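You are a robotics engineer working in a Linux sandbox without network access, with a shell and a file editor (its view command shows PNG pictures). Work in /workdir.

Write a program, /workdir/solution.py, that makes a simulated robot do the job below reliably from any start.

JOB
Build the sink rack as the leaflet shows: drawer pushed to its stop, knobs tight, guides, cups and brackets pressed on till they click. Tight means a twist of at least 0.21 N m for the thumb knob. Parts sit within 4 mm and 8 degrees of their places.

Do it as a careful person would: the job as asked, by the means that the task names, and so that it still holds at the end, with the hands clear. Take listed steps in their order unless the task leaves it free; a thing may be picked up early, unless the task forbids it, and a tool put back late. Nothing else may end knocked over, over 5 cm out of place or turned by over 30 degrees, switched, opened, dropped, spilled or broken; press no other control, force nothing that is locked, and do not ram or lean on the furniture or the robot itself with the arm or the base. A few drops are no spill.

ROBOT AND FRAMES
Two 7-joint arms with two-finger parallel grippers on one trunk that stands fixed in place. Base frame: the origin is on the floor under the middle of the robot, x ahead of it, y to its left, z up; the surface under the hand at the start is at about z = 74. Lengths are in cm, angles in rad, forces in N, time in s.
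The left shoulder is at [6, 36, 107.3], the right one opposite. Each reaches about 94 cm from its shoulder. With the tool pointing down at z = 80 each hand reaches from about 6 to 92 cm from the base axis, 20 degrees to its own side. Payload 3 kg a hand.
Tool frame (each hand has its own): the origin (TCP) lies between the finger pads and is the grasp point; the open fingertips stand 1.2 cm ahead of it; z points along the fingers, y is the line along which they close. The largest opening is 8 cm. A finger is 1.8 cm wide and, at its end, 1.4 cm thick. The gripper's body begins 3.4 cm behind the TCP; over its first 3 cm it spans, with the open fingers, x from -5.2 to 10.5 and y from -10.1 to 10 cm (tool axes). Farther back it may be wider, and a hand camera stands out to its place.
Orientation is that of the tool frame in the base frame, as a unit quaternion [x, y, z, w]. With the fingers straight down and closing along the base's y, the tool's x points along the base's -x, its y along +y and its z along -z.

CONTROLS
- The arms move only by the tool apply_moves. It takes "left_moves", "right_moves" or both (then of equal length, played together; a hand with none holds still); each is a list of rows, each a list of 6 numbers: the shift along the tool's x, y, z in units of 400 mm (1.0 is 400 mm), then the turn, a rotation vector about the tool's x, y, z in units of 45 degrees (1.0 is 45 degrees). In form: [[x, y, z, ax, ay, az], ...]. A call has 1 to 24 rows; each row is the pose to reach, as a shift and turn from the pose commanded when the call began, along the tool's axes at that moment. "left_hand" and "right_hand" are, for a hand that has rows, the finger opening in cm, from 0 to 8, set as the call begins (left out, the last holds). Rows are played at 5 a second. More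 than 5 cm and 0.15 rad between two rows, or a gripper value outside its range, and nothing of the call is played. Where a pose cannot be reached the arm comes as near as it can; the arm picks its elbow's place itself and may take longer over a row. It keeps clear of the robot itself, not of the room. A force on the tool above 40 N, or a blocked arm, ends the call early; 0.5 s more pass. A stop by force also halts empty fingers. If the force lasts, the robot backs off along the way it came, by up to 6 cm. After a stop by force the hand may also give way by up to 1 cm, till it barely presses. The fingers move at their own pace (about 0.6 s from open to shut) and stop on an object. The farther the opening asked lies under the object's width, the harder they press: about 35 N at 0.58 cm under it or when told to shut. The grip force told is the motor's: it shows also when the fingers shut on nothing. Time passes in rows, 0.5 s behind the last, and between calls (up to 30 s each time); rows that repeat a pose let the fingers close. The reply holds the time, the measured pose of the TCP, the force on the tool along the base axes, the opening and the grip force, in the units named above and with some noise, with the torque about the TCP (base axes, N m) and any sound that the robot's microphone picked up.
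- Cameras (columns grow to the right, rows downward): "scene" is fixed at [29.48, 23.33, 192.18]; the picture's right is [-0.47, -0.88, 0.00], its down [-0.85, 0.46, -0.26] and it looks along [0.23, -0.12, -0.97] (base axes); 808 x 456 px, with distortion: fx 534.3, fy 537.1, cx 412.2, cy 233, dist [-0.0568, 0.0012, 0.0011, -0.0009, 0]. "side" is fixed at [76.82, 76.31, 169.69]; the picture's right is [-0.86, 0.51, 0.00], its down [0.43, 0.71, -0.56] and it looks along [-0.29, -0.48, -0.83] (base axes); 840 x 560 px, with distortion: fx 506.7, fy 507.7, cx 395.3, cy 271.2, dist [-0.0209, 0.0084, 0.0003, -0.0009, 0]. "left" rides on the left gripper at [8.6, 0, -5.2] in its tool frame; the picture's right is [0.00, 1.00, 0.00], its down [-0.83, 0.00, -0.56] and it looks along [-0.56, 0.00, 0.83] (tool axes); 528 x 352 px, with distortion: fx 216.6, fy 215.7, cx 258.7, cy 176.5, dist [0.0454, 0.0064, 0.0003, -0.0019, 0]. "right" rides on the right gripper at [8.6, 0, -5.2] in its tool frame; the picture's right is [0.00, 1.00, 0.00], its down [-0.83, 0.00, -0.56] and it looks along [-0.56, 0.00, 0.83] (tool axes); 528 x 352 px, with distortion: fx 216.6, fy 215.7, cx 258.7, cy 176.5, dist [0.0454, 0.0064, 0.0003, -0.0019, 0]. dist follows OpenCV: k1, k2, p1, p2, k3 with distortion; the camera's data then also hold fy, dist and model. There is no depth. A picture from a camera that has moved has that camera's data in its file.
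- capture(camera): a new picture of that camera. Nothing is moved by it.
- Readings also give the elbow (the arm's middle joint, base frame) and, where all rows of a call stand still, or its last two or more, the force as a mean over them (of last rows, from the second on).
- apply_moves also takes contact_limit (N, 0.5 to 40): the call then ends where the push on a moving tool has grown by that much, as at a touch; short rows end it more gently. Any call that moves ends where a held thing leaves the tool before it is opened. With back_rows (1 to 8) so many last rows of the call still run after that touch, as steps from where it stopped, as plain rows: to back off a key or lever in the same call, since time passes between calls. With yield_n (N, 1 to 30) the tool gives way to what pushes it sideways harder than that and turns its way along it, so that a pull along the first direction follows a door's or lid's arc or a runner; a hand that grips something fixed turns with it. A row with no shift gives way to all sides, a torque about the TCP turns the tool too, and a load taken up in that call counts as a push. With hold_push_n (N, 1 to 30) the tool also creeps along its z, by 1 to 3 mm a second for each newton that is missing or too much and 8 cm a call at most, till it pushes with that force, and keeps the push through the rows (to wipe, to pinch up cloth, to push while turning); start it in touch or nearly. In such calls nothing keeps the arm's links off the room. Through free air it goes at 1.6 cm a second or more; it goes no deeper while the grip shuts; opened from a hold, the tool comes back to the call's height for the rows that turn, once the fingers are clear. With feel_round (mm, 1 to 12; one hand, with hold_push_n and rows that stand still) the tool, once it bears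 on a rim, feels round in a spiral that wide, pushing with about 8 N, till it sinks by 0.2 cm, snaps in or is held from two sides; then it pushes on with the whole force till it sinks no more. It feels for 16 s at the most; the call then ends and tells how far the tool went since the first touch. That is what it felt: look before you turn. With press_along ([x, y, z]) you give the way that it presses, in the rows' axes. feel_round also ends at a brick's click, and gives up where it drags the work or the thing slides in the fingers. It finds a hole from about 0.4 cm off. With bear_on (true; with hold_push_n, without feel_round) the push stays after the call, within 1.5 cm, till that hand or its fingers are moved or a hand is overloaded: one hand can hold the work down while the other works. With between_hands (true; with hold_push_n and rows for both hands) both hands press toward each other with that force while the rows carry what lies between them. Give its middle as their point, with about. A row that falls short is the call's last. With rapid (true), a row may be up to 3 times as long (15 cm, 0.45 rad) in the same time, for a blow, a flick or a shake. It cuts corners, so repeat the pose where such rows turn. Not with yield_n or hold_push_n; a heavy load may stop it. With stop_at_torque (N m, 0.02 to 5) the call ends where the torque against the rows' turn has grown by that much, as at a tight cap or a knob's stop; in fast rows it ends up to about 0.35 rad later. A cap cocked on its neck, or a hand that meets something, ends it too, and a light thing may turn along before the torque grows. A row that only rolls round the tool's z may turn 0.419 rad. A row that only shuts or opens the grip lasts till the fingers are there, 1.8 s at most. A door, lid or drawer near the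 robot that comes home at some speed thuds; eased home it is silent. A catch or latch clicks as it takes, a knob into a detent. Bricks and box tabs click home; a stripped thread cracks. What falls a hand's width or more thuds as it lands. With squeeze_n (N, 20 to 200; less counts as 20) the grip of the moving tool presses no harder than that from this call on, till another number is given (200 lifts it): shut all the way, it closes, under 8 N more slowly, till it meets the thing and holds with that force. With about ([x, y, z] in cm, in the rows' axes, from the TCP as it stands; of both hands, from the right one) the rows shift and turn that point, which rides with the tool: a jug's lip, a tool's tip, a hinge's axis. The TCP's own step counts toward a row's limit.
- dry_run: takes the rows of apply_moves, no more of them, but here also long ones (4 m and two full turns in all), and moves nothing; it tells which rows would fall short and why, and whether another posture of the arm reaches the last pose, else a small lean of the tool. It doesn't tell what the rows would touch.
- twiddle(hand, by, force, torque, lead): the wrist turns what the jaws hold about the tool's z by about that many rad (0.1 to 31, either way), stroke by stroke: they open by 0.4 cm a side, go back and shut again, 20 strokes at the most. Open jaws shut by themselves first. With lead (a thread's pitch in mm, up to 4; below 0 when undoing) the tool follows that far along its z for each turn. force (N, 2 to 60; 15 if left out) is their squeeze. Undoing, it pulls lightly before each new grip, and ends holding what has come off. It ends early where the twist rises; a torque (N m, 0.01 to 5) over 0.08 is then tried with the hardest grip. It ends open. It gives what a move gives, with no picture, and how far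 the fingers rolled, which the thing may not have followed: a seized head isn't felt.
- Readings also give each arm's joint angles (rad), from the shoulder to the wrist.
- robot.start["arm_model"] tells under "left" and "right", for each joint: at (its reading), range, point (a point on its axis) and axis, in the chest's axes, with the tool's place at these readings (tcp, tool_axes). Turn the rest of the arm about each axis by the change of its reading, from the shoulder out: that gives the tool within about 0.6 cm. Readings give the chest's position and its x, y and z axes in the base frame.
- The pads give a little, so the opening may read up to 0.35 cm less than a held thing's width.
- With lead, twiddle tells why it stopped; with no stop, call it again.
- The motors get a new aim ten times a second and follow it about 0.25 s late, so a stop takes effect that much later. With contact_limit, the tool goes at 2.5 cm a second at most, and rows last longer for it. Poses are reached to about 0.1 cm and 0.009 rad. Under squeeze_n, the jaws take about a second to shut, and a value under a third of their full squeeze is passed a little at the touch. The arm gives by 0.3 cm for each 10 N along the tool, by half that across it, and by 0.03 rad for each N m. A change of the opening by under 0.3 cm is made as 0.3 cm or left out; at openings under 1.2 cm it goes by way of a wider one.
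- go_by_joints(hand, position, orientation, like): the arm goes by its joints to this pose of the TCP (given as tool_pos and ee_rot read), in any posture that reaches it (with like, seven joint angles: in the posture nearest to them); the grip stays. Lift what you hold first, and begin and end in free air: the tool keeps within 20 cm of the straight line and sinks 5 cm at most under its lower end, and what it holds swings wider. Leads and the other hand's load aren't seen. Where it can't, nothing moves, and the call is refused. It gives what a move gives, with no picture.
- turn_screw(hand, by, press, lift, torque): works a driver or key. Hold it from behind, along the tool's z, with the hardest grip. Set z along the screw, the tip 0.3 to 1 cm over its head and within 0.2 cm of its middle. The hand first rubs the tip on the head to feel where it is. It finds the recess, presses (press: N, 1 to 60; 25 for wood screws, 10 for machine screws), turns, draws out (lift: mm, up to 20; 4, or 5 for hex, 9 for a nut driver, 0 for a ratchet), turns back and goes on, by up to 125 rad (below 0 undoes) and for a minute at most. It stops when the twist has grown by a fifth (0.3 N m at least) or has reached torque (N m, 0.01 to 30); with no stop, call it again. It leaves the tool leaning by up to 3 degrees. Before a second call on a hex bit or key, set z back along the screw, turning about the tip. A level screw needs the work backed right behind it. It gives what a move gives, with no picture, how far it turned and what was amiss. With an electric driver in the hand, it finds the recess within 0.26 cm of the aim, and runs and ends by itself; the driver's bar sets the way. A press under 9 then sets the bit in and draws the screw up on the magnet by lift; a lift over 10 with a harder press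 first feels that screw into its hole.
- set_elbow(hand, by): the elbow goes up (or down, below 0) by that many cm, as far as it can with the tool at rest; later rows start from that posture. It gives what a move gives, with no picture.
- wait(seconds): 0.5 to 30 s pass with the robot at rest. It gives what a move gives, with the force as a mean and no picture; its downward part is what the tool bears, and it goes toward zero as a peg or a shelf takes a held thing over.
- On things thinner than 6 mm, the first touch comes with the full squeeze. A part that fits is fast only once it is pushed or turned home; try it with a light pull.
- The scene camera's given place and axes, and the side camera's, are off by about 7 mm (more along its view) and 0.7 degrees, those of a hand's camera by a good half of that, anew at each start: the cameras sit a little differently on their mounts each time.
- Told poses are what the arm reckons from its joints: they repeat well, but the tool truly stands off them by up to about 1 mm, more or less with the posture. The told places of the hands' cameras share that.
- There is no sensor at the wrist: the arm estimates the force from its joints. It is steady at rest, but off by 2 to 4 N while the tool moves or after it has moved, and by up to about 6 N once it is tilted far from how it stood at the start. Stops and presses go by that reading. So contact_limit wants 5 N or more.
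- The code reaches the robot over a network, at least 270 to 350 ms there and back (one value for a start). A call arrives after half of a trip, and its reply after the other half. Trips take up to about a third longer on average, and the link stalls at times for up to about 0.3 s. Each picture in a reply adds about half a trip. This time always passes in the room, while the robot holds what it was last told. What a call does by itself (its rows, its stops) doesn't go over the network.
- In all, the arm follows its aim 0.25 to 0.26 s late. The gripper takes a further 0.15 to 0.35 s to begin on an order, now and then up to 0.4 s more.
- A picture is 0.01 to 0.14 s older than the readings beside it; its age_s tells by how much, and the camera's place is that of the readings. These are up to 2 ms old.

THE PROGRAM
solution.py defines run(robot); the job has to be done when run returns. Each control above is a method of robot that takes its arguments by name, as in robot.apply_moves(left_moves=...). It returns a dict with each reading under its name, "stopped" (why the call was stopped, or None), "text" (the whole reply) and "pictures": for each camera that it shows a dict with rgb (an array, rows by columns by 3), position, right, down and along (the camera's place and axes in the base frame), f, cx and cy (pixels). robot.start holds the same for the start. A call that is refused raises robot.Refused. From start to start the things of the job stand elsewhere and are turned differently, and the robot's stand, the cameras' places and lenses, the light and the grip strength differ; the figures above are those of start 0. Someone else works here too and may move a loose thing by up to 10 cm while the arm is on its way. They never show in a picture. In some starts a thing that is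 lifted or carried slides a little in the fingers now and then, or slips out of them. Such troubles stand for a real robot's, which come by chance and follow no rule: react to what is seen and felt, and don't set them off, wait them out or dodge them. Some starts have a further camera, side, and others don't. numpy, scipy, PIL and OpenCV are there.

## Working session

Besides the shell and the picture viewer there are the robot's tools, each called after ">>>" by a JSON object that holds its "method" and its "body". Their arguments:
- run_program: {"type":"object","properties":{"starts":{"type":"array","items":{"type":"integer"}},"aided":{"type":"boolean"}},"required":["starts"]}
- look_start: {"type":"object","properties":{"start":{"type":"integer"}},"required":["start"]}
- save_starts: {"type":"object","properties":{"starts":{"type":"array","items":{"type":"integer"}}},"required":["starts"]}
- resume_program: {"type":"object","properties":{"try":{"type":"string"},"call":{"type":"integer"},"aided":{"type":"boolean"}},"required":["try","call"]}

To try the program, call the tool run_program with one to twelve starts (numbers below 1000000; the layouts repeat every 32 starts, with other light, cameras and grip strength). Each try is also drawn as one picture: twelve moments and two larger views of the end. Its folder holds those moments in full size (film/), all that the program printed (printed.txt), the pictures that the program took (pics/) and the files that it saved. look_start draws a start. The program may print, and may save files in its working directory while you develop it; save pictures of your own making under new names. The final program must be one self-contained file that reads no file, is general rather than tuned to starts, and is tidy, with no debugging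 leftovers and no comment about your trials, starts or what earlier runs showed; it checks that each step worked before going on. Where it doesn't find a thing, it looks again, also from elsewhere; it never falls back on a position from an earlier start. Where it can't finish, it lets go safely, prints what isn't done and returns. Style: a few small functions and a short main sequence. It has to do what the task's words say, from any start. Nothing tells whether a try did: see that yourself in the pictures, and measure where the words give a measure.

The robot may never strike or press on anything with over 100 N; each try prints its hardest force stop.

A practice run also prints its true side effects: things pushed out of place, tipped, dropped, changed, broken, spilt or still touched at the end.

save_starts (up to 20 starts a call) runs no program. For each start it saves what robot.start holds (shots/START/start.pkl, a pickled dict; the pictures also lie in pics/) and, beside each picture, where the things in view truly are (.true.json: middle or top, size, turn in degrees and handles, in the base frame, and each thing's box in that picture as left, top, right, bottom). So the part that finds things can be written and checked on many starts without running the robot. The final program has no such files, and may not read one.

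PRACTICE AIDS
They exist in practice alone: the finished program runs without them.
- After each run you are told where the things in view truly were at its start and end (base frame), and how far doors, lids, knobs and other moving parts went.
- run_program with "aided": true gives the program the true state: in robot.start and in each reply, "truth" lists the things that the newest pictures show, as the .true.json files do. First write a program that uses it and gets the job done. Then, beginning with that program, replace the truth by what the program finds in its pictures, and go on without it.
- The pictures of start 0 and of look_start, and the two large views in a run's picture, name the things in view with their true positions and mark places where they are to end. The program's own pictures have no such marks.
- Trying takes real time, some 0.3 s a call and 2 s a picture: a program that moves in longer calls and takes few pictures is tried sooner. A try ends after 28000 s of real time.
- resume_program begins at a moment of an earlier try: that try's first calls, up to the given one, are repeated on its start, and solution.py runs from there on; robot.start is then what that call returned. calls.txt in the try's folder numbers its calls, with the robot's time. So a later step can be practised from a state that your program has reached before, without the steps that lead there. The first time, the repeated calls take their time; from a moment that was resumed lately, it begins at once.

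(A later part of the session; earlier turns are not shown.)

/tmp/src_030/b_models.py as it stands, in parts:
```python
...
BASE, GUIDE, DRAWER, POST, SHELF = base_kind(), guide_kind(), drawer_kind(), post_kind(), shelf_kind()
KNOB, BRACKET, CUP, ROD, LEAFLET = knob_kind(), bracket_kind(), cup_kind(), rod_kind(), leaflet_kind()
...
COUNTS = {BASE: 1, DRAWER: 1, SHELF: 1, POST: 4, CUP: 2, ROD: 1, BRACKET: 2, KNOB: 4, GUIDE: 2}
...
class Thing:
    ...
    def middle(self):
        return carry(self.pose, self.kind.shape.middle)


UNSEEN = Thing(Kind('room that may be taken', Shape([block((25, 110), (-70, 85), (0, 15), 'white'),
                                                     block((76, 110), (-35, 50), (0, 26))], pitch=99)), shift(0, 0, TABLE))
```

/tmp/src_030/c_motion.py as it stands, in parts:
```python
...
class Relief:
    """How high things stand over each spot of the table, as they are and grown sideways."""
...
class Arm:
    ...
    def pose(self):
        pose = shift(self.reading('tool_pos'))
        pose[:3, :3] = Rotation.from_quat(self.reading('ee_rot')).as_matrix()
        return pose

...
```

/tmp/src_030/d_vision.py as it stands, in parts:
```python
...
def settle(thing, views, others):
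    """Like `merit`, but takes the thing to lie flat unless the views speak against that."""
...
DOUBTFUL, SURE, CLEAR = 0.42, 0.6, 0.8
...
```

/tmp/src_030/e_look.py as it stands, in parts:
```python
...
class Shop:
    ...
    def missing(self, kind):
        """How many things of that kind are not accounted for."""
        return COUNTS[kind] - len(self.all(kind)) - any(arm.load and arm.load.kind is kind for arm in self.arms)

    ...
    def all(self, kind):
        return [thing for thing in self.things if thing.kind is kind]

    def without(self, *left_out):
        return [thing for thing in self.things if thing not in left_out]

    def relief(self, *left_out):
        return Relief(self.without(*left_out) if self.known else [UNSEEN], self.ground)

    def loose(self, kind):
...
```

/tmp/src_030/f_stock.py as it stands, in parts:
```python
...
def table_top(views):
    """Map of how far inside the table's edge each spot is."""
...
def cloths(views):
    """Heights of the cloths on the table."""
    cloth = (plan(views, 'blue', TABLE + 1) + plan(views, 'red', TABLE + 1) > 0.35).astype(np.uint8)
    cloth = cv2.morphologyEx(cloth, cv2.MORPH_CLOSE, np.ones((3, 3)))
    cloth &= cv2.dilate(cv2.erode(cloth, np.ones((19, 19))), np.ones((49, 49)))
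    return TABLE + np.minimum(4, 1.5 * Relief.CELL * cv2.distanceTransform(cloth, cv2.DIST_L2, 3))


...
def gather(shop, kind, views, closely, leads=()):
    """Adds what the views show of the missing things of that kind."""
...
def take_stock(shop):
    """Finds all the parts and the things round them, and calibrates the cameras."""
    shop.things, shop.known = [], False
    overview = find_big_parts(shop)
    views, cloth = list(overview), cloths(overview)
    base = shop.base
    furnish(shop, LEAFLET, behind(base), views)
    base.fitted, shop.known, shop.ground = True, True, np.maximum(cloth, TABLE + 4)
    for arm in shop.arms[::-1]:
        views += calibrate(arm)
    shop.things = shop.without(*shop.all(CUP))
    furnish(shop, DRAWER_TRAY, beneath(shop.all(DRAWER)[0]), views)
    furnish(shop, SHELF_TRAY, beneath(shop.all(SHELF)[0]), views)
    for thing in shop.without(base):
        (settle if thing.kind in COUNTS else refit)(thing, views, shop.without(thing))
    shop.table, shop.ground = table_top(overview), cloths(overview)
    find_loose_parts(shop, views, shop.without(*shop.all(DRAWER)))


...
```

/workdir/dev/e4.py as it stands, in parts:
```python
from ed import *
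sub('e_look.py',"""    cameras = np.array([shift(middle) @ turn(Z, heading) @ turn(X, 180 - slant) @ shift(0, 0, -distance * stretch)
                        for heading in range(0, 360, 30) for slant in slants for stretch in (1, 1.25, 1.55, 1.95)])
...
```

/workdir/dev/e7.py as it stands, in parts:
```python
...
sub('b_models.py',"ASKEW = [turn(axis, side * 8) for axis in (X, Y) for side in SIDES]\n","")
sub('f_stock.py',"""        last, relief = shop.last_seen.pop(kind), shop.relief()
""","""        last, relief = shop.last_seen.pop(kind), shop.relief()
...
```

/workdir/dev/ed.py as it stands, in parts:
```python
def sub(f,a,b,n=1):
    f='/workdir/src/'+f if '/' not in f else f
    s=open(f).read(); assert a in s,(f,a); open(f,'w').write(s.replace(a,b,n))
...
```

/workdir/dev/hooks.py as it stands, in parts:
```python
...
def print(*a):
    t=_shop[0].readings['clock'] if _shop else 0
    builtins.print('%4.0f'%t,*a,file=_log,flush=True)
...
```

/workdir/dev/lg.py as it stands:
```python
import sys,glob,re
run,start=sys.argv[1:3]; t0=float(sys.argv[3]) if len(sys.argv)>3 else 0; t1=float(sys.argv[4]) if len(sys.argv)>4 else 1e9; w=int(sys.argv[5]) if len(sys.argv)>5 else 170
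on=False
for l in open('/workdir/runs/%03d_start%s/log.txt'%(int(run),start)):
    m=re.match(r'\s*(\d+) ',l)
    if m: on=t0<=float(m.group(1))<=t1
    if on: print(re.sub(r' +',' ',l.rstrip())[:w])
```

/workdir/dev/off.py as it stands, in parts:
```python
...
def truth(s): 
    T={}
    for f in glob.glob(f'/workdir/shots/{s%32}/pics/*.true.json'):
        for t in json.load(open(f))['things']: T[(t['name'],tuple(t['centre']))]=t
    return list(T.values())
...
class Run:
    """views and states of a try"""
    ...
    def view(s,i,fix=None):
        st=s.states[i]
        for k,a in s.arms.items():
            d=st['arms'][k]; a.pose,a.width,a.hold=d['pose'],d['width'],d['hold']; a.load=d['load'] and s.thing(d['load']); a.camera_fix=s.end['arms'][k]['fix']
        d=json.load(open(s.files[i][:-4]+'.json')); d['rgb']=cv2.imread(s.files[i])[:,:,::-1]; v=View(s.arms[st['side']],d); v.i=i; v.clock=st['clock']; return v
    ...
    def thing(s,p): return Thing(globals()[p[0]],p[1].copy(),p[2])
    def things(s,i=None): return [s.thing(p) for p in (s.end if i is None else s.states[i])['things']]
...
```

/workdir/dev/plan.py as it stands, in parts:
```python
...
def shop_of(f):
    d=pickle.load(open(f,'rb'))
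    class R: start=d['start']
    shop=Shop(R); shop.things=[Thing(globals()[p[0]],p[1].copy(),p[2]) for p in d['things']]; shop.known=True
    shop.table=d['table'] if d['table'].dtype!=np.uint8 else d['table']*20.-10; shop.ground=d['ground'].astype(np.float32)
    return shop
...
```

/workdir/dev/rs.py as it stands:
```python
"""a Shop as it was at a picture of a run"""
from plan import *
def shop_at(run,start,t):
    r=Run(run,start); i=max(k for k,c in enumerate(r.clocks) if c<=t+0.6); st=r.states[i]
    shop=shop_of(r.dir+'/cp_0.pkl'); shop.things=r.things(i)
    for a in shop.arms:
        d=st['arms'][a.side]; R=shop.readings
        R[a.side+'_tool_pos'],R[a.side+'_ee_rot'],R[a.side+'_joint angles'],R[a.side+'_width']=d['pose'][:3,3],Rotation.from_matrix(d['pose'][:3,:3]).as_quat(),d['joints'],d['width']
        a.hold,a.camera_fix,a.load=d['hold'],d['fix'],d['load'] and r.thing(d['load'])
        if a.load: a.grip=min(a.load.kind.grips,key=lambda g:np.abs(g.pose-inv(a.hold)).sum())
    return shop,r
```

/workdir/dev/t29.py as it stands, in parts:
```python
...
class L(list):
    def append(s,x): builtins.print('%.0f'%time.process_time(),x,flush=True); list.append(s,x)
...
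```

View /workdir/v/a.png

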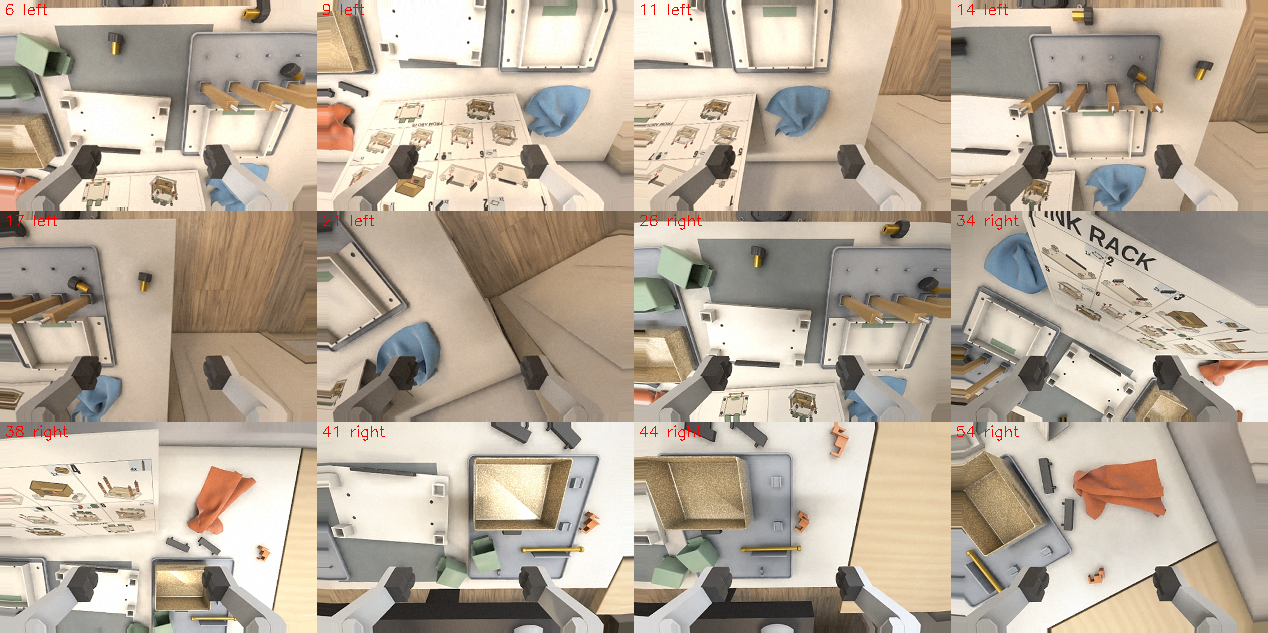

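```bash
cd /workdir/dev && cat lib.py plan.py | head -50; cat > t97.py <<'E'
from rs import *
import sys
def trial(run,start):
    r=Run(run,start); log=open(r.dir+'/log.txt').read().split('\n')
    t=float([l for l in log if 'gather guide' in l][0].split()[0])
    i=max(k for k,c in enumerate(r.clocks) if c<=t+0.6)
    views=[r.view(k) for k in range(i+1)]
    shop=shop_of(r.dir+'/cp_0.pkl'); shop.things=[t for t in shop.things if t.kind not in (KNOB,CUP,ROD,BRACKET,GUIDE)]
    out=[]
    for th in shop.all(POST)+shop.all(SHELF)+shop.all(DRAWER):
        out.append(round(settle(th,views,shop.without(th)),2))
    print(run,start,len(views),out,flush=True)
    return shop,views
if __name__=='__main__':
    shop,views=trial(30,97)
    for k in range(4):
        keep=list(shop.things)
        shop.things=[t for t in shop.things if not (t.kind is POST and t.middle[1]<0)]
        if k==3: shop.things=shop.without(*shop.all(POST))
        gather(shop,POST,views,False); print([t.middle.round(1) for t in shop.all(POST)])
        shop.things=keep
    for s in (93,98,86,87,88,89,90,91,94,95,112): trial(30,s)
E
time python t97.py
```

```text
"""loads the src modules into one namespace"""
import glob as _g
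for _f in sorted(_g.glob('/workdir/src/[a-z]_*.py')): exec(compile(open(_f).read(),_f,'exec'),globals())
np.set_printoptions(precision=2,suppress=True,linewidth=200)
Kind.__repr__=lambda s:s.name; Thing.__repr__=lambda s:'%s%s'%(s.kind.name,s.middle.round(1))
"""offline planner statistics from cp_0 maps"""
from off import *
import sys,lib
def shop_of(f):
    d=pickle.load(open(f,'rb'))
    class R: start=d['start']
    shop=Shop(R); shop.things=[Thing(globals()[p[0]],p[1].copy(),p[2]) for p in d['things']]; shop.known=True
    shop.table=d['table'] if d['table'].dtype!=np.uint8 else d['table']*20.-10; shop.ground=d['ground'].astype(np.float32)
    return shop
def maps():
    m={}
    for f in sorted(glob.glob('/workdir/runs/*/cp_0.pkl')): m[int(f.split('start')[1].split('/')[0])%32]=f
    return dict(sorted(m.items()))
def play(s,f):
    shop=shop_of(f); out=[]; first=shop_of(f)
    for k,step in enumerate(STEPS):
        place=place_of(shop,step); tg=costs_to_go(shop,step.kind,place)
        if not shop.loose(step.kind): out.append('%d %s MISSING'%(k,step.kind.name)); shop.things.append(Thing(step.kind,place,True)); continue
        c,thing,arm,grip=best_pick(shop,shop.loose(step.kind),tg)
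        if not np.isfinite(tg).any(): out.append('%d %s NOPLACE'%(k,step.kind.name))
        elif c>14:
            t0=min(first.all(step.kind),key=lambda t:np.linalg.norm(t.middle-thing.middle)); c0=best_pick(first,[t0],tg)[0]
            out.append('%d %s %s %.0f (at start %.0f)'%(k,step.kind.name,thing.middle.round(1),c,c0))
        thing.pose=place; thing.fitted=True
    print(s,shop.all(BASE)[0].middle[:2].round(),'; '.join(out),flush=True)
if __name__=='__main__':
    M=maps()
    for s in ([int(a) for a in sys.argv[1:]] or M): play(s,M[s])
30 97 34 [np.float64(1.01), np.float64(0.86), np.float64(0.82), np.float64(0.22), np.float64(1.15), np.float64(1.11)]
[array([45.3, 42.7, 81.4]), array([45.3, 23.4, 81.4]), array([45.4, 36.2, 81.4]), array([45.3, 29.9, 81.4])]
[array([45.3, 42.7, 81.4]), array([45.3, 23.4, 81.4]), array([45.4, 36.2, 81.4]), array([45.2, 29.9, 81.4])]
[array([45.3, 42.7, 81.4]), array([45.3, 23.4, 81.4]), array([45.4, 36.2, 81.4]), array([45.3, 29.9, 81.4])]
[array([45.3, 23.4, 81.4]), array([45.3, 42.7, 81.4]), array([45.4, 36.2, 81.4]), array([45.3, 29.9, 81.4])]
30 93 22 [np.float64(1.01), np.float64(1.01), np.float64(0.91), np.float64(0.97), np.float64(1.14), np.float64(1.25)]
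30 98 22 [np.float64(1.09), np.float64(1.02), np.float64(0.87), np.float64(0.97), np.float64(1.27), np.float64(1.14)]
30 86 22 [np.float64(0.9), np.float64(0.87), np.float64(0.92), np.float64(1.0), np.float64(1.07), np.float64(1.18)]
30 87 22 [np.float64(0.99), np.float64(1.04), np.float64(0.87), np.float64(0.91), np.float64(1.14), np.float64(1.23)]
30 88 22 [np.float64(1.06), np.float64(1.03), np.float64(1.1), np.float64(1.11), np.float64(1.25), np.float64(1.07)]
30 89 22 [np.float64(0.95), np.float64(0.9), np.float64(0.89), np.float64(0.89), np.float64(1.14), np.float64(1.39)]
30 90 22 [np.float64(0.89), np.float64(0.84), np.float64(0.88), np.float64(0.96), np.float64(1.11), np.float64(1.27)]
30 91 22 [np.float64(0.88), np.float64(1.04), np.float64(1.02), np.float64(0.98), np.float64(1.12), np.float64(1.11)]
30 94 33 [np.float64(0.93), np.float64(0.97), np.float64(1.03), np.float64(1.01), np.float64(1.14), np.float64(0.68)]
30 95 22 [np.float64(0.97), np.float64(0.96), np.float64(0.42), np.float64(0.63), np.float64(1.15), np.float64(1.22)]
30 112 22 [np.float64(0.96), np.float64(1.03), np.float64(0.12), np.float64(0.77), np.float64(1.28), np.float64(1.24)]
real	1m9.483s
user	1m52.264s
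sys	0m0.487s
```

```bash
cd /workdir/dev && cat > t97b.py <<'E'
from rs import *
import glob
for f in sorted(glob.glob('/workdir/runs/0(27|28|30)_start*/cp_0.pkl')+[x for r in ('027','028','030') for x in glob.glob('/workdir/runs/%s_start*/cp_0.pkl'%r)]):
    shop=shop_of(f); s=int(f.split('start')[1].split('/')[0])
    T=[np.array(t['centre']) for t in truth(s) if t['name']=='rack post']
    errs=[(round(float(min(np.linalg.norm(p.middle-c) for c in T)),1),round(float(np.degrees(np.arccos(min(1,abs(p.pose[2,2])))))),round(float(p.pose[2,2]))) for p in shop.all(POST)]
    if max(e[0] for e in errs)>0.3 or max(e[1] for e in errs)>2 or min(e[2] for e in errs)<1 or len(errs)!=4: print(f.split('/')[-2],errs)
E
python t97b.py; python lg.py 30 112 1040 1130 200 | head -40; grep "gather post" ../runs/030_start112/log.txt ../runs/030_start95/log.txt
```

```text
030_start112 [(0.2, 0, 1), (0.2, 0, 1), (28.3, 36, 1), (0.2, 0, 1)]
030_start95 [(0.1, 0, 1), (0.1, 0, 1), (1.3, 1, 1), (0.9, 0, 1)]
030_start97 [(0.1, 0, 1), (0.1, 0, 1), (0.1, 0, 1), (43.0, 76, 0)]
1040 held left 1 1.52 [0.4 0.16] [-0.02 0.01 -0.04 0.14 -0.18 0.02]
1040 rack 1 0.47 [ 0.01 0.11 -0. 0.01 0.01 0.2 ]
1044 rack 2 0.46 [-0.02 0.01 0.03 0.03 -0.03 -0.18]
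1051 touch [0.31 0.31] [-2.1 1.2 2.9] ose now lies on the row's line, as far along as the tool got
1051 height [-0.02 0.02 0.11]
1055 press 12 {}
1055 height [0.03 0. 0.1 ]
1064 rack 2 0.45 [-0.04 -0.08 -0.01 -0.01 -0.08 -0.05]
1064 check post 1.05 2 [-0.06 0. 0.05 -0.24 -0.17 1.74] 0.1 1.8
1066 CHECKPOINT 6 465
1073 inspect post [95.2 27.7 80.7] 2 0.33 [ 0.5 71.5]
1080 inspect post [95.2 27.7 80.7] 2 0.32 [ 1. 68.5]
1080 the post is not where it was
1094 find rack 3 1.19 [0.15 1. ]
1094 rack 3 0.44 [ 0.08 0.13 0.02 0.04 0.03 -0.89]
1112 gather post 0.97 [64.7 34.1 81.6]
1123 inspect post [64.7 34.1 81.6] 2 0.98 [0.4 6.6]
1130 inspect post [64.8 34.1 81.6] 2 0.95 [0. 0.3]
1130 pick post [64.9 34. 81.6] left [ 0. 0. 11.9] 1.6 0.7 0.2 0.0 0.45 [ 0.24 -0.06 -0.97]
../runs/030_start112/log.txt:  58 gather post 0.77 [67.  53.2 80.7]
../runs/030_start112/log.txt:  58 gather post 0.8 [67.4 46.8 81.1]
../runs/030_start112/log.txt:  58 gather post 0.73 [95.5 27.5 80.7]
../runs/030_start112/log.txt:  58 gather post 0.7 [67.9 40.4 81. ]
../runs/030_start112/log.txt:1112 gather post 0.97 [64.7 34.1 81.6]
../runs/030_start95/log.txt:  50 gather post 0.73 [53.4 34.3 81.9]
../runs/030_start95/log.txt:  50 gather post 0.77 [53.  27.9 82.1]
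../runs/030_start95/log.txt:  50 gather post 0.79 [54.  40.7 82. ]
../runs/030_start95/log.txt:  50 gather post 0.62 [52.2 22.1 82.7]
```

```bash
cd /workdir/dev && python - <<'E'
from ed import *
sub('f_stock.py',"""        (settle if thing.kind in COUNTS else refit)(thing, views, shop.without(thing))
    shop.table, shop.ground = table_top(overview), cloths(overview)""","""        worth = (settle if thing.kind in COUNTS else refit)(thing, views, shop.without(thing))
        if thing.kind is POST and worth < CLEAR:
            shop.things.remove(thing)
    shop.table, shop.ground = table_top(overview), cloths(overview)""")
sub('e_look.py',"""        return Relief(self.without(*left_out) if self.known else [UNSEEN], self.ground)
""","""        \"\"\"The heights that the arms keep clear of. A post that is not accounted for may stand anywhere.\"\"\"
        return Relief(self.without(*left_out) * self.known + [UNSEEN] * (not self.known or self.missing(POST) > 0), self.ground)
""")
E
cat > t97c.py <<'E'
from t97 import *
for s in (95,112,94):
    shop,views=trial(30,s)
    for k in range(3):
        keep=[replace(t) for t in shop.things]
        for th in shop.all(POST):
            if settle(th,views,shop.without(th))<CLEAR: shop.things.remove(th)
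        n=len(shop.all(POST)); gather(shop,POST,views,False); print(n,[t.middle.round(1) for t in shop.all(POST)])
        shop.things=keep
E
python t97c.py; python lg.py 30 97 560 610 200; awk '$2>575 && $2<602' ../runs/030_start97/trace.txt | cut -c1-190;  python lg.py 30 89 1880 2130 200
```

```text
30 95 22 [np.float64(0.97), np.float64(0.96), np.float64(0.42), np.float64(0.63), np.float64(1.15), np.float64(1.22)]
2 [array([53.9, 35.2, 81.4]), array([53.3, 28.8, 81.4]), array([52.8, 22.4, 81.5]), array([54.3, 41.6, 81.4])]
2 [array([53.9, 35.2, 81.4]), array([53.3, 28.8, 81.4]), array([52.8, 22.4, 81.5]), array([54.3, 41.6, 81.4])]
2 [array([53.9, 35.2, 81.4]), array([53.3, 28.8, 81.4]), array([52.8, 22.4, 81.5]), array([54.3, 41.6, 81.4])]
30 112 22 [np.float64(0.96), np.float64(1.03), np.float64(0.11), np.float64(0.78), np.float64(1.28), np.float64(1.2)]
2 [array([66.6, 52.8, 81.4]), array([66.9, 46.4, 81.4]), array([67.4, 33.6, 81.5]), array([67.2, 40. , 81.4])]
2 [array([66.6, 52.8, 81.4]), array([66.9, 46.4, 81.4]), array([67.4, 33.6, 81.5]), array([67.2, 40. , 81.4])]
2 [array([66.6, 52.8, 81.4]), array([66.9, 46.4, 81.4]), array([67.4, 33.6, 81.5]), array([67.2, 40. , 81.4])]
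30 94 33 [np.float64(0.94), np.float64(0.97), np.float64(1.03), np.float64(1.01), np.float64(1.15), np.float64(0.68)]
4 [array([50.3, 37.6, 81.5]), array([50.3, 31.2, 81.3]), array([50.3, 24.8, 81.4]), array([50.3, 18.4, 81.4])]
4 [array([50.3, 37.6, 81.5]), array([50.3, 31.2, 81.3]), array([50.3, 24.8, 81.4]), array([50.3, 18.4, 81.4])]
4 [array([50.3, 37.6, 81.5]), array([50.3, 31.2, 81.3]), array([50.3, 24.8, 81.4]), array([50.3, 18.4, 81.4])]
 570 inspect guide [ 70.9 -22.9 74.4] 2 0.93 [0.1 4.1]
 570 drag guide [ 70.9 -23. 74.5] [ -0. -17. 0.] [-0. -0. -1.]
 582 front 1.13
 582 shift [0.04 0.14]
 589 touch [0.53 0.32] [ 1. -1. 1.2] ose now lies on the row's line, as far along as the tool got
 596 STOP 231 stopped in row 7 (right hand): the force on the tool passed its limit at 40 N (the readings are from after the stop); the commanded pose is now the me
 596 press 7 {} stops so far: 1, the hardest at 40 N | stopped in row 7 (right hand): the force on the tool passed its limit at 40 N (the readings are from after the stop)
 609 inspect guide [ 71. -30.8 74.5] 2 0.96 [0.7 0.2]
 609 pick guide [ 71.3 -30.1 74.5] right [-1.1 0. 1. ] 7.6 0.7 18.4 7.4 0.45 [-0.24 0.1 -0.97]
224 579.4 apply_moves right 21 [70.96, -22.93, 84.23] [-0.26, 0.966, 0.002, -0.017] [0.14, 0.654, 0.066, 1.728, -0.054, 0.796, -0.295] [-1.5, -0.4, 2.0] 7.97
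225 581.6 apply_moves right 7 [70.83, -22.83, 82.2] [-0.058, 0.998, 0.004, 0.0] [0.204, 0.674, -0.007, 1.763, 0.017, 0.705, 0.072] [-0.5, -0.6, 1.7] 7.97
227 584.3 apply_moves right 3 [70.68, -22.93, 79.05] [-0.053, 0.999, -0.002, 0.004] [0.215, 0.733, -0.016, 1.759, 0.01, 0.644, 0.089] [0.7, -0.4, 1.5] 0.0
228 586.3 apply_moves right 6 [70.75, -22.85, 76.93] [-0.056, 0.998, -0.001, -0.003] [0.211, 0.784, -0.012, 1.73, 0.01, 0.635, 0.082] [-0.1, -0.7, 2.0] 0.0
229 588.8 apply_moves right 9 [70.83, -22.85, 76.26] [-0.056, 0.998, 0.002, 0.001] [0.208, 0.798, -0.007, 1.728, 0.014, 0.614, 0.079] [1.0, -1.0, 1.2] 0.0
230 593.9 apply_moves right 21 [70.84, -29.01, 76.24] [-0.056, 0.998, 0.002, 0.002] [0.117, 0.777, -0.01, 1.77, 0.017, 0.593, -0.017] [-4.4, 2.5, 8.7] 0.0
231 595.9 apply_moves right 21 [70.84, -30.7, 76.26] [-0.056, 0.998, 0.001, 0.001] [0.093, 0.771, -0.012, 1.778, 0.019, 0.59, -0.044] [-0.8, 0.5, 1.0] 0.0
232 597.5 apply_moves right 4 [70.84, -30.65, 79.28] [-0.056, 0.998, 0.002, 0.002] [0.094, 0.707, -0.012, 1.801, 0.017, 0.632, -0.042] [-0.4, -1.0, 0.2] 0.0
233 598.5 apply_moves right 1 [70.81, -30.74, 82.17] [-0.056, 0.998, 0.002, 0.001] [0.093, 0.646, -0.012, 1.815, 0.016, 0.677, -0.044] [-0.1, -1.8, 0.5] 0.0
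234 599.8 apply_moves right 2 [70.85, -30.71, 82.76] [-0.056, 0.998, 0.002, 0.002] [0.093, 0.635, -0.012, 1.817, 0.016, 0.686, -0.042] [-0.3, -1.2, 0.3] 0.0
235 601.9 apply_moves right 4 [72.45, -30.68, 81.06] [-0.001, 1.0, -0.003, -0.004] [0.113, 0.716, -0.037, 1.724, 0.03, 0.714, 0.061] [0.7, -1.4, 0.7] 7.99
1883 clasp left 1.6 1.54 32.9 [ 2.1 -1.6 -1.1] 0.01
1884 the post has left the left hand
1903 find rack 3 1.06 [0.06 0.02]
1903 rack 3 0.46 [ 0.08 -0. -0.06 0.05 0.02 0.03]
1920 gather post 0.83 [56.5 53.4 81.4]
1928 inspect post [56.5 53.4 81.4] 2 0.94 [0. 1.3]
1935 inspect post [56.5 53.4 81.5] 2 0.99 [0. 0.7]
1935 pick post [56.5 53.4 81.4] left [ 0. 0. 11.9] 1.6 0.7 0.0 0.0 0.45 [-0. -0. -1.]
1946 front 0.96
1946 shift [0.01 0.22]
1952 clasp left 1.6 1.54 32.8 [0. 0.8 0.7] -0.01
1955 held left 1 1.54 [0.67 0.33] [-0.04 -0.02 -0.04 0.06 -0.14 -0.05]
1955 options left 0.0 6.3 20
1963 held left 1 1.54 [0.36 0.27] [-0.05 -0.02 -0.02 0.02 -0.28 -0.04]
1963 rack 1 0.43 [ 0.01 -0.03 0.02 -0.01 0.03 0.09]
1967 rack 2 0.41 [-0. 0.02 0.02 0.02 0.03 -0.09]
1974 touch [0.28 0.08] [ 1.7 -0.6 -0.4] ose now lies on the row's line, as far along as the tool got
1974 height [ 0.03 -0.01 0.07]
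1977 press 12 {}
1977 height [ 0.09 -0.07 0.04]
1990 rack 2 0.28 [-0. -0.02 -0.02 0.01 -0.02 0.03]
1990 check post 0.93 2 [-0.16 0.06 0.08 0.35 0.57 1.58] 0.12 1.7
1992 CHECKPOINT 7 828
2013 inspect shelf [67.3 48. 76. ] 2 1.17 [0. 0.]
2013 pick shelf [67.3 48. 76. ] left [ 0. -7.1 2. ] 0.39 0.9 0.0 0.0 0.45 [-0. -0. -1.]
2018 front 1.22
2018 shift [0.05 0.06]
2025 clasp left 0.39 0.39 32.9 [-0.6 -1.2 -0.9] 0.06
2028 held left 1 0.39 [0.51 0.21] [ 0.01 -0.01 -0.06 -0.15 0.62 -0.18]
2028 options left 0.0 inf 0
2035 the other arm is in the way
2049 the right arm finds no way
2051 held left 2 0.39 [0.37 0.38] [ 0.14 -0.01 -0.06 0.07 0.46 0.1 ]
2056 rack 2 0.43 [-0.1 0.01 0.01 0.01 -0. -0.05]
2065 touch [0.34 0.5 ] [-1.1 -3.2 -2.6] ose now lies on the row's line, as far along as the tool got
2065 height [0.01 0.01 0.14]
2068 press 8 {}
2068 height [ 0.14 -0.04 0.12]
2076 rack 2 0.28 [ 0.03 0.03 0. 0.02 -0. -0.08]
2076 check shelf 1.13 2 [ 0.08 0.12 0.1 -0.04 0.25 0.08] 0.18 0.3
2078 CHECKPOINT 8 869
2089 inspect knob [77.2 65.8 75.5] 2 0.87 [0.4 0.6]
2089 pick knob [76.8 65.8 75.4] left [0.2 0. 3.1] 2.8 0.7 7.2 0.0 0.45 [-0. 0. -1.]
2097 front 1.01
2097 shift [0.01 0.08]
2103 clasp left 2.8 2.63 32.5 [-0.6 -1.2 -0.6] -0.04
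2106 held left 1 2.63 [0.49 0.33] [-0.11 -0.01 -0.01 0.04 0.96 0.09]
2106 options left inf 7.2 247
2106 meeting 8 5.2 [ 64. -20. 87.] [[0.08, -0.64, -0.77], [0.31, 0.75, -0.59]]
2126 held left 2 2.63 [0.42 0.29] [-0.01 0.01 -0.04 -0.05 1. 0.02]
```

```bash
cd /workdir/dev && awk '$2>3395 && $2<3470' ../runs/030_start97/trace.txt | cut -c1-170; echo; awk '$2>4590 && $2<4650' ../runs/030_start97/trace.txt | cut -c1-170; python lg.py 30 97 1690 1800 200
```

```text
1377 3395.6 apply_moves right 6 [71.32, -43.97, 86.49] [0.855, 0.491, 0.146, -0.087] [-0.571, 0.607, 0.431, 1.883, 0.15, 0.6, 1.756] [-0.8, 0.2, 1.8] 7.94
1379 3398.1 apply_moves right 6 [55.36, -44.07, 86.54] [0.854, 0.495, 0.141, -0.081] [-0.826, 0.253, 0.614, 2.449, 0.421, 0.421, 1.478] [-0.8, -1.2, 0.5] 7.94
1381 3401.2 apply_moves right 9 [41.41, -45.85, 86.12] [0.482, 0.839, 0.13, -0.218] [-1.023, 0.117, 0.621, 2.552, 0.304, 0.93, 0.419] [-1.3, -3.4, 1.6] 7.94
1383 3426.3 apply_moves left 21 [32.45, 1.3, 83.94] [0.865, 0.502, 0.012, -0.006] [-1.136, -0.312, 2.157, 2.576, 0.546, 0.463, -1.546] [0.1, 1.0, -0.4] 7.99
1384 3429.8 apply_moves left 11 [28.6, -24.6, 82.61] [0.866, 0.5, 0.007, -0.007] [-1.625, -0.667, 2.819, 1.808, 0.281, 0.728, -1.051] [-0.7, 0.2, -1.4] 7.99
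1385 3433.5 apply_moves right 14 [39.93, -52.11, 112.07] [0.002, 1.0, 0.0, 0.001] [-1.25, -0.745, 0.66, 2.473, 0.445, 1.323, -0.843] [-2.3, -0.2, 2.9] 7.94
1386 3435.7 apply_moves right 21 [40.7, -49.98, 111.81] [-0.068, 0.998, -0.001, 0.001] [-1.248, -0.784, 0.703, 2.478, 0.489, 1.34, -0.962] [-2.8, -1.4, 2.0] 7.94
1387 3437.2 apply_moves right 3 [40.65, -49.98, 116.07] [-0.067, 0.998, -0.001, 0.001] [-1.257, -0.789, 0.658, 2.382, 0.454, 1.443, -0.953] [-1.6, -0.8, 0.8] 7.94
1388 3437.2 go_by_joints right 0 [40.65, -49.98, 116.07] [-0.067, 0.998, -0.001, 0.001] [-1.257, -0.789, 0.658, 2.382, 0.454, 1.443, -0.953] [-1.6, -0.8, 0.8] 7.94
1389 3437.2 go_by_joints right 0 [40.65, -49.98, 116.07] [-0.067, 0.998, -0.001, 0.001] [-1.257, -0.789, 0.658, 2.382, 0.454, 1.443, -0.953] [-1.6, -0.8, 0.8] 7.94
1390 3437.2 go_by_joints right 0 [40.65, -49.98, 116.07] [-0.067, 0.998, -0.001, 0.001] [-1.257, -0.789, 0.658, 2.382, 0.454, 1.443, -0.953] [-1.6, -0.8, 0.8] 7.94
1391 3437.2 go_by_joints right 0 [40.65, -49.98, 116.07] [-0.067, 0.998, -0.001, 0.001] [-1.257, -0.789, 0.658, 2.382, 0.454, 1.443, -0.953] [-1.6, -0.8, 0.8] 7.94
1392 3439.5 apply_moves right 21 [41.0, -48.73, 115.83] [-0.108, 0.994, -0.002, 0.0] [-1.255, -0.812, 0.681, 2.389, 0.476, 1.45, -1.023] [0.7, -0.7, 1.7] 7.94
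1393 3440.8 apply_moves right 19 [42.87, -44.9, 114.95] [-0.206, 0.978, 0.004, -0.008] [-1.267, -0.848, 0.771, 2.37, 0.545, 1.485, -1.171] [-1.5, -1.7, 1.0] 7.94
1394 3442.1 apply_moves right 2 [42.87, -44.93, 115.98] [-0.204, 0.979, 0.004, -0.007] [-1.265, -0.843, 0.757, 2.347, 0.532, 1.506, -1.164] [-1.4, -1.4, 0.2] 7.94
1395 3442.1 go_by_joints right 0 [42.87, -44.93, 115.98] [-0.204, 0.979, 0.004, -0.007] [-1.265, -0.843, 0.757, 2.347, 0.532, 1.506, -1.164] [-1.4, -1.4, 0.2] 7.94
1396 3442.1 go_by_joints right 0 [42.87, -44.93, 115.98] [-0.204, 0.979, 0.004, -0.007] [-1.265, -0.843, 0.757, 2.347, 0.532, 1.506, -1.164] [-1.4, -1.4, 0.2] 7.94
1397 3442.1 go_by_joints right 0 [42.87, -44.93, 115.98] [-0.204, 0.979, 0.004, -0.007] [-1.265, -0.843, 0.757, 2.347, 0.532, 1.506, -1.164] [-1.4, -1.4, 0.2] 7.94
1398 3442.1 go_by_joints right 0 [42.87, -44.93, 115.98] [-0.204, 0.979, 0.004, -0.007] [-1.265, -0.843, 0.757, 2.347, 0.532, 1.506, -1.164] [-1.4, -1.4, 0.2] 7.94
1399 3442.1 go_by_joints right 0 [42.87, -44.93, 115.98] [-0.204, 0.979, 0.004, -0.007] [-1.265, -0.843, 0.757, 2.347, 0.532, 1.506, -1.164] [-1.4, -1.4, 0.2] 7.94
1400 3446.5 apply_moves right 4 [40.03, -52.21, 111.95] [-0.001, 1.0, 0.004, 0.0] [-1.367, -0.799, 0.74, 2.461, 0.524, 1.367, -0.92] [0.5, -0.1, 0.8] 7.94
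1401 3450.6 apply_moves left 12 [38.93, 10.96, 86.17] [0.934, 0.252, 0.243, -0.066] [-0.873, -0.417, 1.705, 2.751, -0.365, 0.251, -1.403] [-0.1, 1.0, -0.8] 7.99
1403 3454.0 apply_moves left 10 [38.9, 10.97, 115.95] [0.935, 0.251, 0.243, -0.066] [0.054, -0.709, 0.656, 2.468, -0.063, 1.054, -1.963] [-1.2, -0.9, 1.2] 7.99
1404 3456.9 go_by_joints left 0 [59.42, 13.58, 115.97] [0.952, 0.255, 0.162, -0.045] [0.372, -0.056, 0.099, 1.965, -0.318, 1.066, -2.014] [-1.4, -0.2, -2.3] 7.99
1405 3459.1 apply_moves left 7 [59.46, 13.47, 97.7] [0.952, 0.257, 0.159, -0.04] [0.353, 0.141, 0.087, 2.203, -0.469, 0.653, -1.822] [-0.5, 1.1, -0.5] 7.99
1407 3461.7 apply_moves left 6 [74.05, 12.81, 91.62] [0.953, 0.253, 0.163, -0.044] [0.339, 0.6, 0.031, 1.676, -0.442, 0.695, -1.943] [-1.0, 1.0, -1.0] 7.99
1409 3467.3 apply_moves left 17 [80.14, 35.19, 104.03] [0.258, 0.965, 0.014, -0.053] [0.138, 0.791, -0.206, 0.96, 0.091, 1.496, -0.548] [0.1, 1.2, -0.9] 7.99

1983 4601.6 apply_moves left 9 [40.06, 52.03, 111.98] [-0.001, 1.0, 0.002, 0.0] [-1.031, -0.654, 0.499, 2.485, 0.307, 1.262, -0.717] [-0.4, 1.4, -1.5] 7.99
1984 4606.6 apply_moves right 21 [31.73, 19.2, 83.69] [-0.258, 0.966, 0.008, 0.035] [0.791, 0.539, 0.347, 2.025, -0.401, 0.581, 0.899] [-1.2, -1.3, 1.6] 7.94
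1985 4609.6 apply_moves right 9 [29.58, 37.16, 83.05] [-0.255, 0.961, 0.031, 0.105] [0.714, 1.155, 0.876, 1.281, -1.138, 1.028, 1.274] [-1.0, -0.9, 1.4] 7.94
1986 4610.6 apply_moves right 4 [29.61, 37.15, 83.07] [-0.255, 0.96, 0.032, 0.107] [0.714, 1.154, 0.874, 1.283, -1.138, 1.025, 1.276] [-0.6, -1.0, 1.6] 7.94
1987 4614.5 apply_moves right 15 [28.58, 39.65, 81.12] [0.86, -0.496, -0.103, -0.059] [0.642, 1.408, 1.117, 1.117, -1.094, 1.035, -0.483] [-0.2, -0.1, 3.7] 7.94
1989 4617.6 apply_moves right 17 [28.16, 39.26, 83.28] [0.963, -0.256, -0.057, -0.056] [0.618, 1.525, 1.377, 1.086, -1.372, 1.274, -0.948] [-2.5, -1.6, 1.6] 7.94
1990 4618.6 apply_moves right 11 [28.2, 39.25, 83.29] [0.963, -0.257, -0.056, -0.056] [0.618, 1.525, 1.377, 1.086, -1.372, 1.274, -0.946] [-2.1, -1.7, 1.5] 7.94
1991 4620.1 apply_moves right 21 [28.4, 39.15, 83.18] [0.916, -0.395, -0.055, -0.043] [0.616, 1.597, 1.485, 1.072, -1.499, 1.354, -0.648] [-1.7, -0.8, 2.2] 7.94
1992 4621.2 apply_moves right 21 [28.39, 39.16, 83.2] [0.916, -0.394, -0.055, -0.042] [0.616, 1.597, 1.485, 1.072, -1.499, 1.354, -0.649] [-1.7, -0.8, 2.2] 7.94
1993 4623.9 apply_moves right 9 [28.89, 39.7, 81.2] [-0.701, 0.703, 0.087, 0.085] [0.586, 1.464, 1.222, 1.187, -1.372, 1.049, 0.169] [-0.4, -2.2, 2.4] 7.94
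1995 4628.4 apply_moves right 6 [28.9, 32.24, 87.83] [0.704, -0.7, -0.083, -0.086] [0.293, 1.307, 1.316, 1.607, -1.381, 1.086, 0.283] [-1.7, -1.1, 0.9] 7.94
1997 4631.0 apply_moves right 13 [27.08, 35.35, 88.44] [-0.422, 0.904, 0.061, 0.029] [0.48, 1.281, 1.269, 1.398, -1.257, 1.204, 0.927] [-1.3, -1.1, 3.0] 7.94
1998 4632.1 apply_moves right 8 [27.1, 35.35, 88.44] [-0.423, 0.904, 0.062, 0.029] [0.48, 1.281, 1.269, 1.398, -1.257, 1.204, 0.925] [-1.1, -1.1, 3.0] 7.94
1999 4633.1 apply_moves right 18 [27.11, 35.34, 88.44] [-0.427, 0.902, 0.062, 0.029] [0.478, 1.281, 1.269, 1.398, -1.257, 1.204, 0.916] [-1.2, -1.1, 3.0] 7.94
2000 4634.1 apply_moves right 18 [27.11, 35.34, 88.43] [-0.427, 0.902, 0.062, 0.029] [0.478, 1.281, 1.269, 1.398, -1.257, 1.204, 0.916] [-1.1, -1.1, 3.0] 7.94
2001 4635.2 apply_moves right 4 [27.11, 35.34, 88.44] [-0.427, 0.902, 0.062, 0.029] [0.478, 1.281, 1.269, 1.398, -1.257, 1.204, 0.916] [-1.2, -1.2, 3.1] 7.94
2002 4636.3 apply_moves right 4 [27.11, 35.34, 88.44] [-0.427, 0.902, 0.062, 0.029] [0.478, 1.281, 1.269, 1.398, -1.257, 1.204, 0.916] [-1.2, -1.2, 3.0] 7.94
2003 4637.9 apply_moves right 21 [27.31, 35.84, 88.52] [-0.579, 0.812, 0.056, 0.046] [0.459, 1.419, 1.417, 1.375, -1.436, 1.312, 0.583] [-0.7, -1.6, 2.1] 7.94
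2004 4639.0 apply_moves right 21 [27.37, 35.82, 88.56] [-0.578, 0.813, 0.056, 0.046] [0.459, 1.417, 1.417, 1.375, -1.435, 1.312, 0.583] [-1.1, -2.1, 2.1] 7.94
2005 4640.2 apply_moves right 3 [25.94, 33.9, 88.07] [-0.519, 0.848, 0.057, 0.09] [0.384, 1.365, 1.382, 1.553, -1.515, 1.243, 0.843] [-1.5, -1.4, 1.5] 7.94
2006 4641.3 apply_moves right 2 [25.91, 33.92, 88.06] [-0.519, 0.848, 0.057, 0.088] [0.386, 1.365, 1.382, 1.552, -1.513, 1.243, 0.84] [-1.6, -1.4, 1.6] 7.94
2007 4646.1 apply_moves left 20 [42.87, 47.29, 96.11] [0.959, 0.256, -0.115, 0.031] [-0.524, -0.197, 0.208, 2.559, 0.103, 1.014, -3.009] [-0.6, 0.3, -2.7] 7.99
1698 inspect post [49. 47.7 75.2] 2 1.05 [0. 0.1]
1698 drag post [49. 47.7 75.2] [-1.9 -0.5 0. ] [ 0. 0. -1.]
1704 front 1.21
1704 shift [0.03 0.09]
1711 touch [0.54 0.22] [-0.4 2.8 -2.3] ose now lies on the row's line, as far along as the tool got
1714 press 7 {} stops so far: 1, the hardest at 40 N
1722 inspect post [47.3 47.3 75.2] 2 0.92 [1.1 0.1]
1722 drag post [48.4 47.6 75.2] [-1.4 1.4 0. ] [-0. 0. -1.]
1728 front 1.12
1728 shift [0.02 0.08]
1735 touch [0.52 0.1 ] [-1.9 0.3 -0.3] ose now lies on the row's line, as far along as the tool got
1738 STOP 729 stopped in row 9 (left hand): the force on the tool passed its limit at 40 N (the readings are from after the stop); the commanded pose is now the mea
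1738 press 7 {} stops so far: 2, the hardest at 40 N | stopped in row 9 (left hand): the force on the tool passed its limit at 40 N (the readings are from after the stop)
1746 inspect post [47.6 48.3 75.2] 2 0.85 [1.1 0.1]
1746 pick post [48.4 47.6 75.2] left [ 0. 0. 11.9] 1.6 0.7 inf 0.0 0.45 [-0.33 -0.94 -0. ]
1746 there is no way to take the post
1767 find rack 3 1.4 [0.03 0.1 ]
1767 rack 3 0.41 [-0.02 0.03 -0.02 0. -0.03 0.08]
1781 inspect post [48.4 47.6 75.2] 2 0.85 [0. 0.]
1781 drag post [48.4 47.6 75.2] [-1.9 -0.5 0. ] [-0. -0. -1.]
1786 front 1.1
1786 shift [0.04 0.04]
1792 touch [0.54 0.18] [-0.9 2.2 -0.6] ose now lies on the row's line, as far along as the tool got
1795 press 7 {} stops so far: 2, the hardest at 40 N
```

```bash
cd /workdir/dev && grep -H "no way$\|blocked\|refused\|in the way" ../runs/02[78]_start*/log.txt ../runs/030_start*/log.txt | grep -v start97 | cut -c9-150 | head -30; python - <<'E'
import glob,re,numpy as np
for f in sorted(glob.glob('/workdir/runs/02[78]_start*/trace.txt')+glob.glob('/workdir/runs/030_start*/trace.txt')):
    hits=[]
    for l in open(f):
        w=l.split(); m=re.findall(r'\[([^\]]*)\]',l); p=np.array(eval(m[0])); j=np.array(eval(m[2])); cross=-p[1] if w[3]=='left' else p[1]
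        if cross>p[0]-25 and p[2]<100: hits.append((float(w[1]),w[3],p.round().tolist(),round(j[2],1)))
    if hits: print(f.split('/')[-2],len(hits),hits[0],hits[-1])
E
```

```text
027_start56/log.txt:1079 the other arm is in the way
027_start58/log.txt: 870 the other arm is in the way
027_start58/log.txt:3480 the other arm is in the way
027_start62/log.txt: 994 the other arm is in the way
027_start62/log.txt:1853 the right arm finds no way
027_start63/log.txt: 943 the other arm is in the way
027_start65/log.txt:1020 the other arm is in the way
027_start67/log.txt:1272 the other arm is in the way
027_start69/log.txt:1104 the other arm is in the way
027_start71/log.txt: 898 the other arm is in the way
027_start72/log.txt:1100 the other arm is in the way
027_start80/log.txt:1035 the other arm is in the way
027_start85/log.txt:1231 the other arm is in the way
027_start85/log.txt:1237 the other arm is in the way
027_start92/log.txt: 943 the other arm is in the way
027_start92/log.txt:1124 the other arm is in the way
027_start92/log.txt:3052 the robot refused: row 1 steps farther than a row can; nothing moved
027_start92/log.txt:3055 the other arm is in the way
027_start92/log.txt:3055 the other arm is in the way
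027_start92/log.txt:3059 the other arm is in the way
028_start27/log.txt: 958 the other arm is in the way
028_start29/log.txt: 978 the other arm is in the way
028_start29/log.txt: 978 the other arm is in the way
028_start29/log.txt: 978 the other arm is in the way
028_start29/log.txt: 978 the other arm is in the way
028_start29/log.txt: 978 the other arm is in the way
028_start29/log.txt: 978 the other arm is in the way
028_start29/log.txt:1022 the other arm is in the way
028_start29/log.txt:1022 the other arm is in the way
028_start29/log.txt:1022 the other arm is in the way
027_start56 10 (244.6, 'right', [37.0, 13.0, 81.0], np.float64(-0.4)) (1399.6, 'right', [38.0, 13.0, 81.0], np.float64(0.7))
027_start58 12 (362.7, 'left', [47.0, -34.0, 82.0], np.float64(-0.1)) (941.0, 'right', [46.0, 30.0, 81.0], np.float64(0.3))
027_start62 46 (182.9, 'left', [41.0, -16.0, 84.0], np.float64(0.6)) (2653.7, 'left', [36.0, -34.0, 81.0], np.float64(0.0))
027_start63 16 (462.2, 'left', [41.0, -16.0, 87.0], np.float64(-0.4)) (2498.7, 'right', [49.0, 29.0, 100.0], np.float64(-0.4))
027_start65 40 (269.3, 'right', [32.0, 31.0, 81.0], np.float64(0.1)) (2637.5, 'left', [42.0, -19.0, 83.0], np.float64(-0.2))
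027_start67 27 (210.3, 'left', [36.0, -14.0, 86.0], np.float64(0.5)) (3047.0, 'left', [37.0, -20.0, 81.0], np.float64(-0.3))
027_start71 6 (2302.2, 'left', [48.0, -28.0, 82.0], np.float64(0.1)) (2312.2, 'left', [51.0, -28.0, 82.0], np.float64(0.1))
027_start72 7 (1160.3, 'right', [47.0, 31.0, 82.0], np.float64(-0.0)) (1171.9, 'right', [48.0, 34.0, 82.0], np.float64(-0.0))
027_start80 9 (2343.6, 'right', [57.0, 32.0, 96.0], np.float64(-0.0)) (2777.2, 'left', [52.0, -28.0, 81.0], np.float64(0.5))
028_start27 6 (744.1, 'right', [45.0, 27.0, 82.0], np.float64(2.5)) (754.2, 'right', [47.0, 27.0, 81.0], np.float64(2.5))
028_start29 23 (429.8, 'left', [40.0, -21.0, 82.0], np.float64(0.3)) (1811.7, 'right', [56.0, 31.0, 100.0], np.float64(0.3))
028_start32 29 (395.3, 'left', [39.0, -33.0, 82.0], np.float64(0.7)) (2027.4, 'right', [38.0, 38.0, 82.0], np.float64(-0.2))
028_start34 8 (2190.4, 'left', [45.0, -30.0, 85.0], np.float64(0.1)) (2375.1, 'right', [53.0, 29.0, 100.0], np.float64(-0.6))
028_start73 12 (2471.9, 'right', [47.0, 29.0, 82.0], np.float64(0.8)) (2814.5, 'left', [45.0, -32.0, 81.0], np.float64(0.1))
028_start74 29 (2735.3, 'left', [46.0, -24.0, 83.0], np.float64(2.5)) (3719.3, 'left', [37.0, -27.0, 81.0], np.float64(0.6))
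028_start75 17 (589.8, 'left', [41.0, -35.0, 83.0], np.float64(0.7)) (2799.1, 'left', [41.0, -18.0, 81.0], np.float64(0.6))
028_start77 6 (585.8, 'left', [43.0, -32.0, 82.0], np.float64(0.3)) (595.2, 'left', [43.0, -32.0, 82.0], np.float64(0.3))
028_start82 89 (218.2, 'left', [32.0, -29.0, 84.0], np.float64(0.2)) (3008.8, 'left', [32.0, -30.0, 81.0], np.float64(0.2))
030_start112 7 (3048.0, 'left', [51.0, -28.0, 82.0], np.float64(0.5)) (3060.3, 'left', [52.0, -28.0, 81.0], np.float64(0.5))
030_start86 6 (2713.2, 'right', [44.0, 24.0, 84.0], np.float64(0.6)) (2722.3, 'right', [45.0, 24.0, 83.0], np.float64(0.6))
030_start87 7 (1960.0, 'right', [45.0, 30.0, 85.0], np.float64(-0.3)) (1970.8, 'right', [46.0, 35.0, 81.0], np.float64(-0.4))
030_start88 12 (259.3, 'right', [39.0, 14.0, 80.0], np.float64(0.4)) (1480.6, 'right', [38.0, 13.0, 81.0], np.float64(0.7))
030_start89 6 (3586.8, 'right', [48.0, 29.0, 84.0], np.float64(0.5)) (3596.2, 'right', [50.0, 27.0, 83.0], np.float64(0.5))
030_start90 15 (368.8, 'left', [47.0, -34.0, 82.0], np.float64(0.6)) (1522.1, 'right', [58.0, 34.0, 89.0], np.float64(0.5))
030_start91 6 (935.3, 'right', [46.0, 27.0, 82.0], np.float64(2.3)) (945.2, 'right', [47.0, 27.0, 81.0], np.float64(2.2))
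030_start93 13 (496.1, 'left', [41.0, -19.0, 82.0], np.float64(-0.1)) (1048.8, 'right', [42.0, 19.0, 81.0], np.float64(0.2))
030_start94 33 (237.7, 'left', [41.0, -17.0, 83.0], np.float64(0.8)) (2844.2, 'left', [37.0, -34.0, 81.0], np.float64(0.4))
030_start95 6 (703.2, 'left', [41.0, -30.0, 81.0], np.float64(0.1)) (712.9, 'left', [41.0, -29.0, 81.0], np.float64(0.1))
030_start97 79 (326.6, 'right', [32.0, 31.0, 81.0], np.float64(-0.2)) (4666.4, 'right', [42.0, 37.0, 81.0], np.float64(1.2))
030_start98 6 (2321.1, 'left', [42.0, -33.0, 82.0], np.float64(0.6)) (2330.5, 'left', [44.0, -33.0, 81.0], np.float64(0.7))
```

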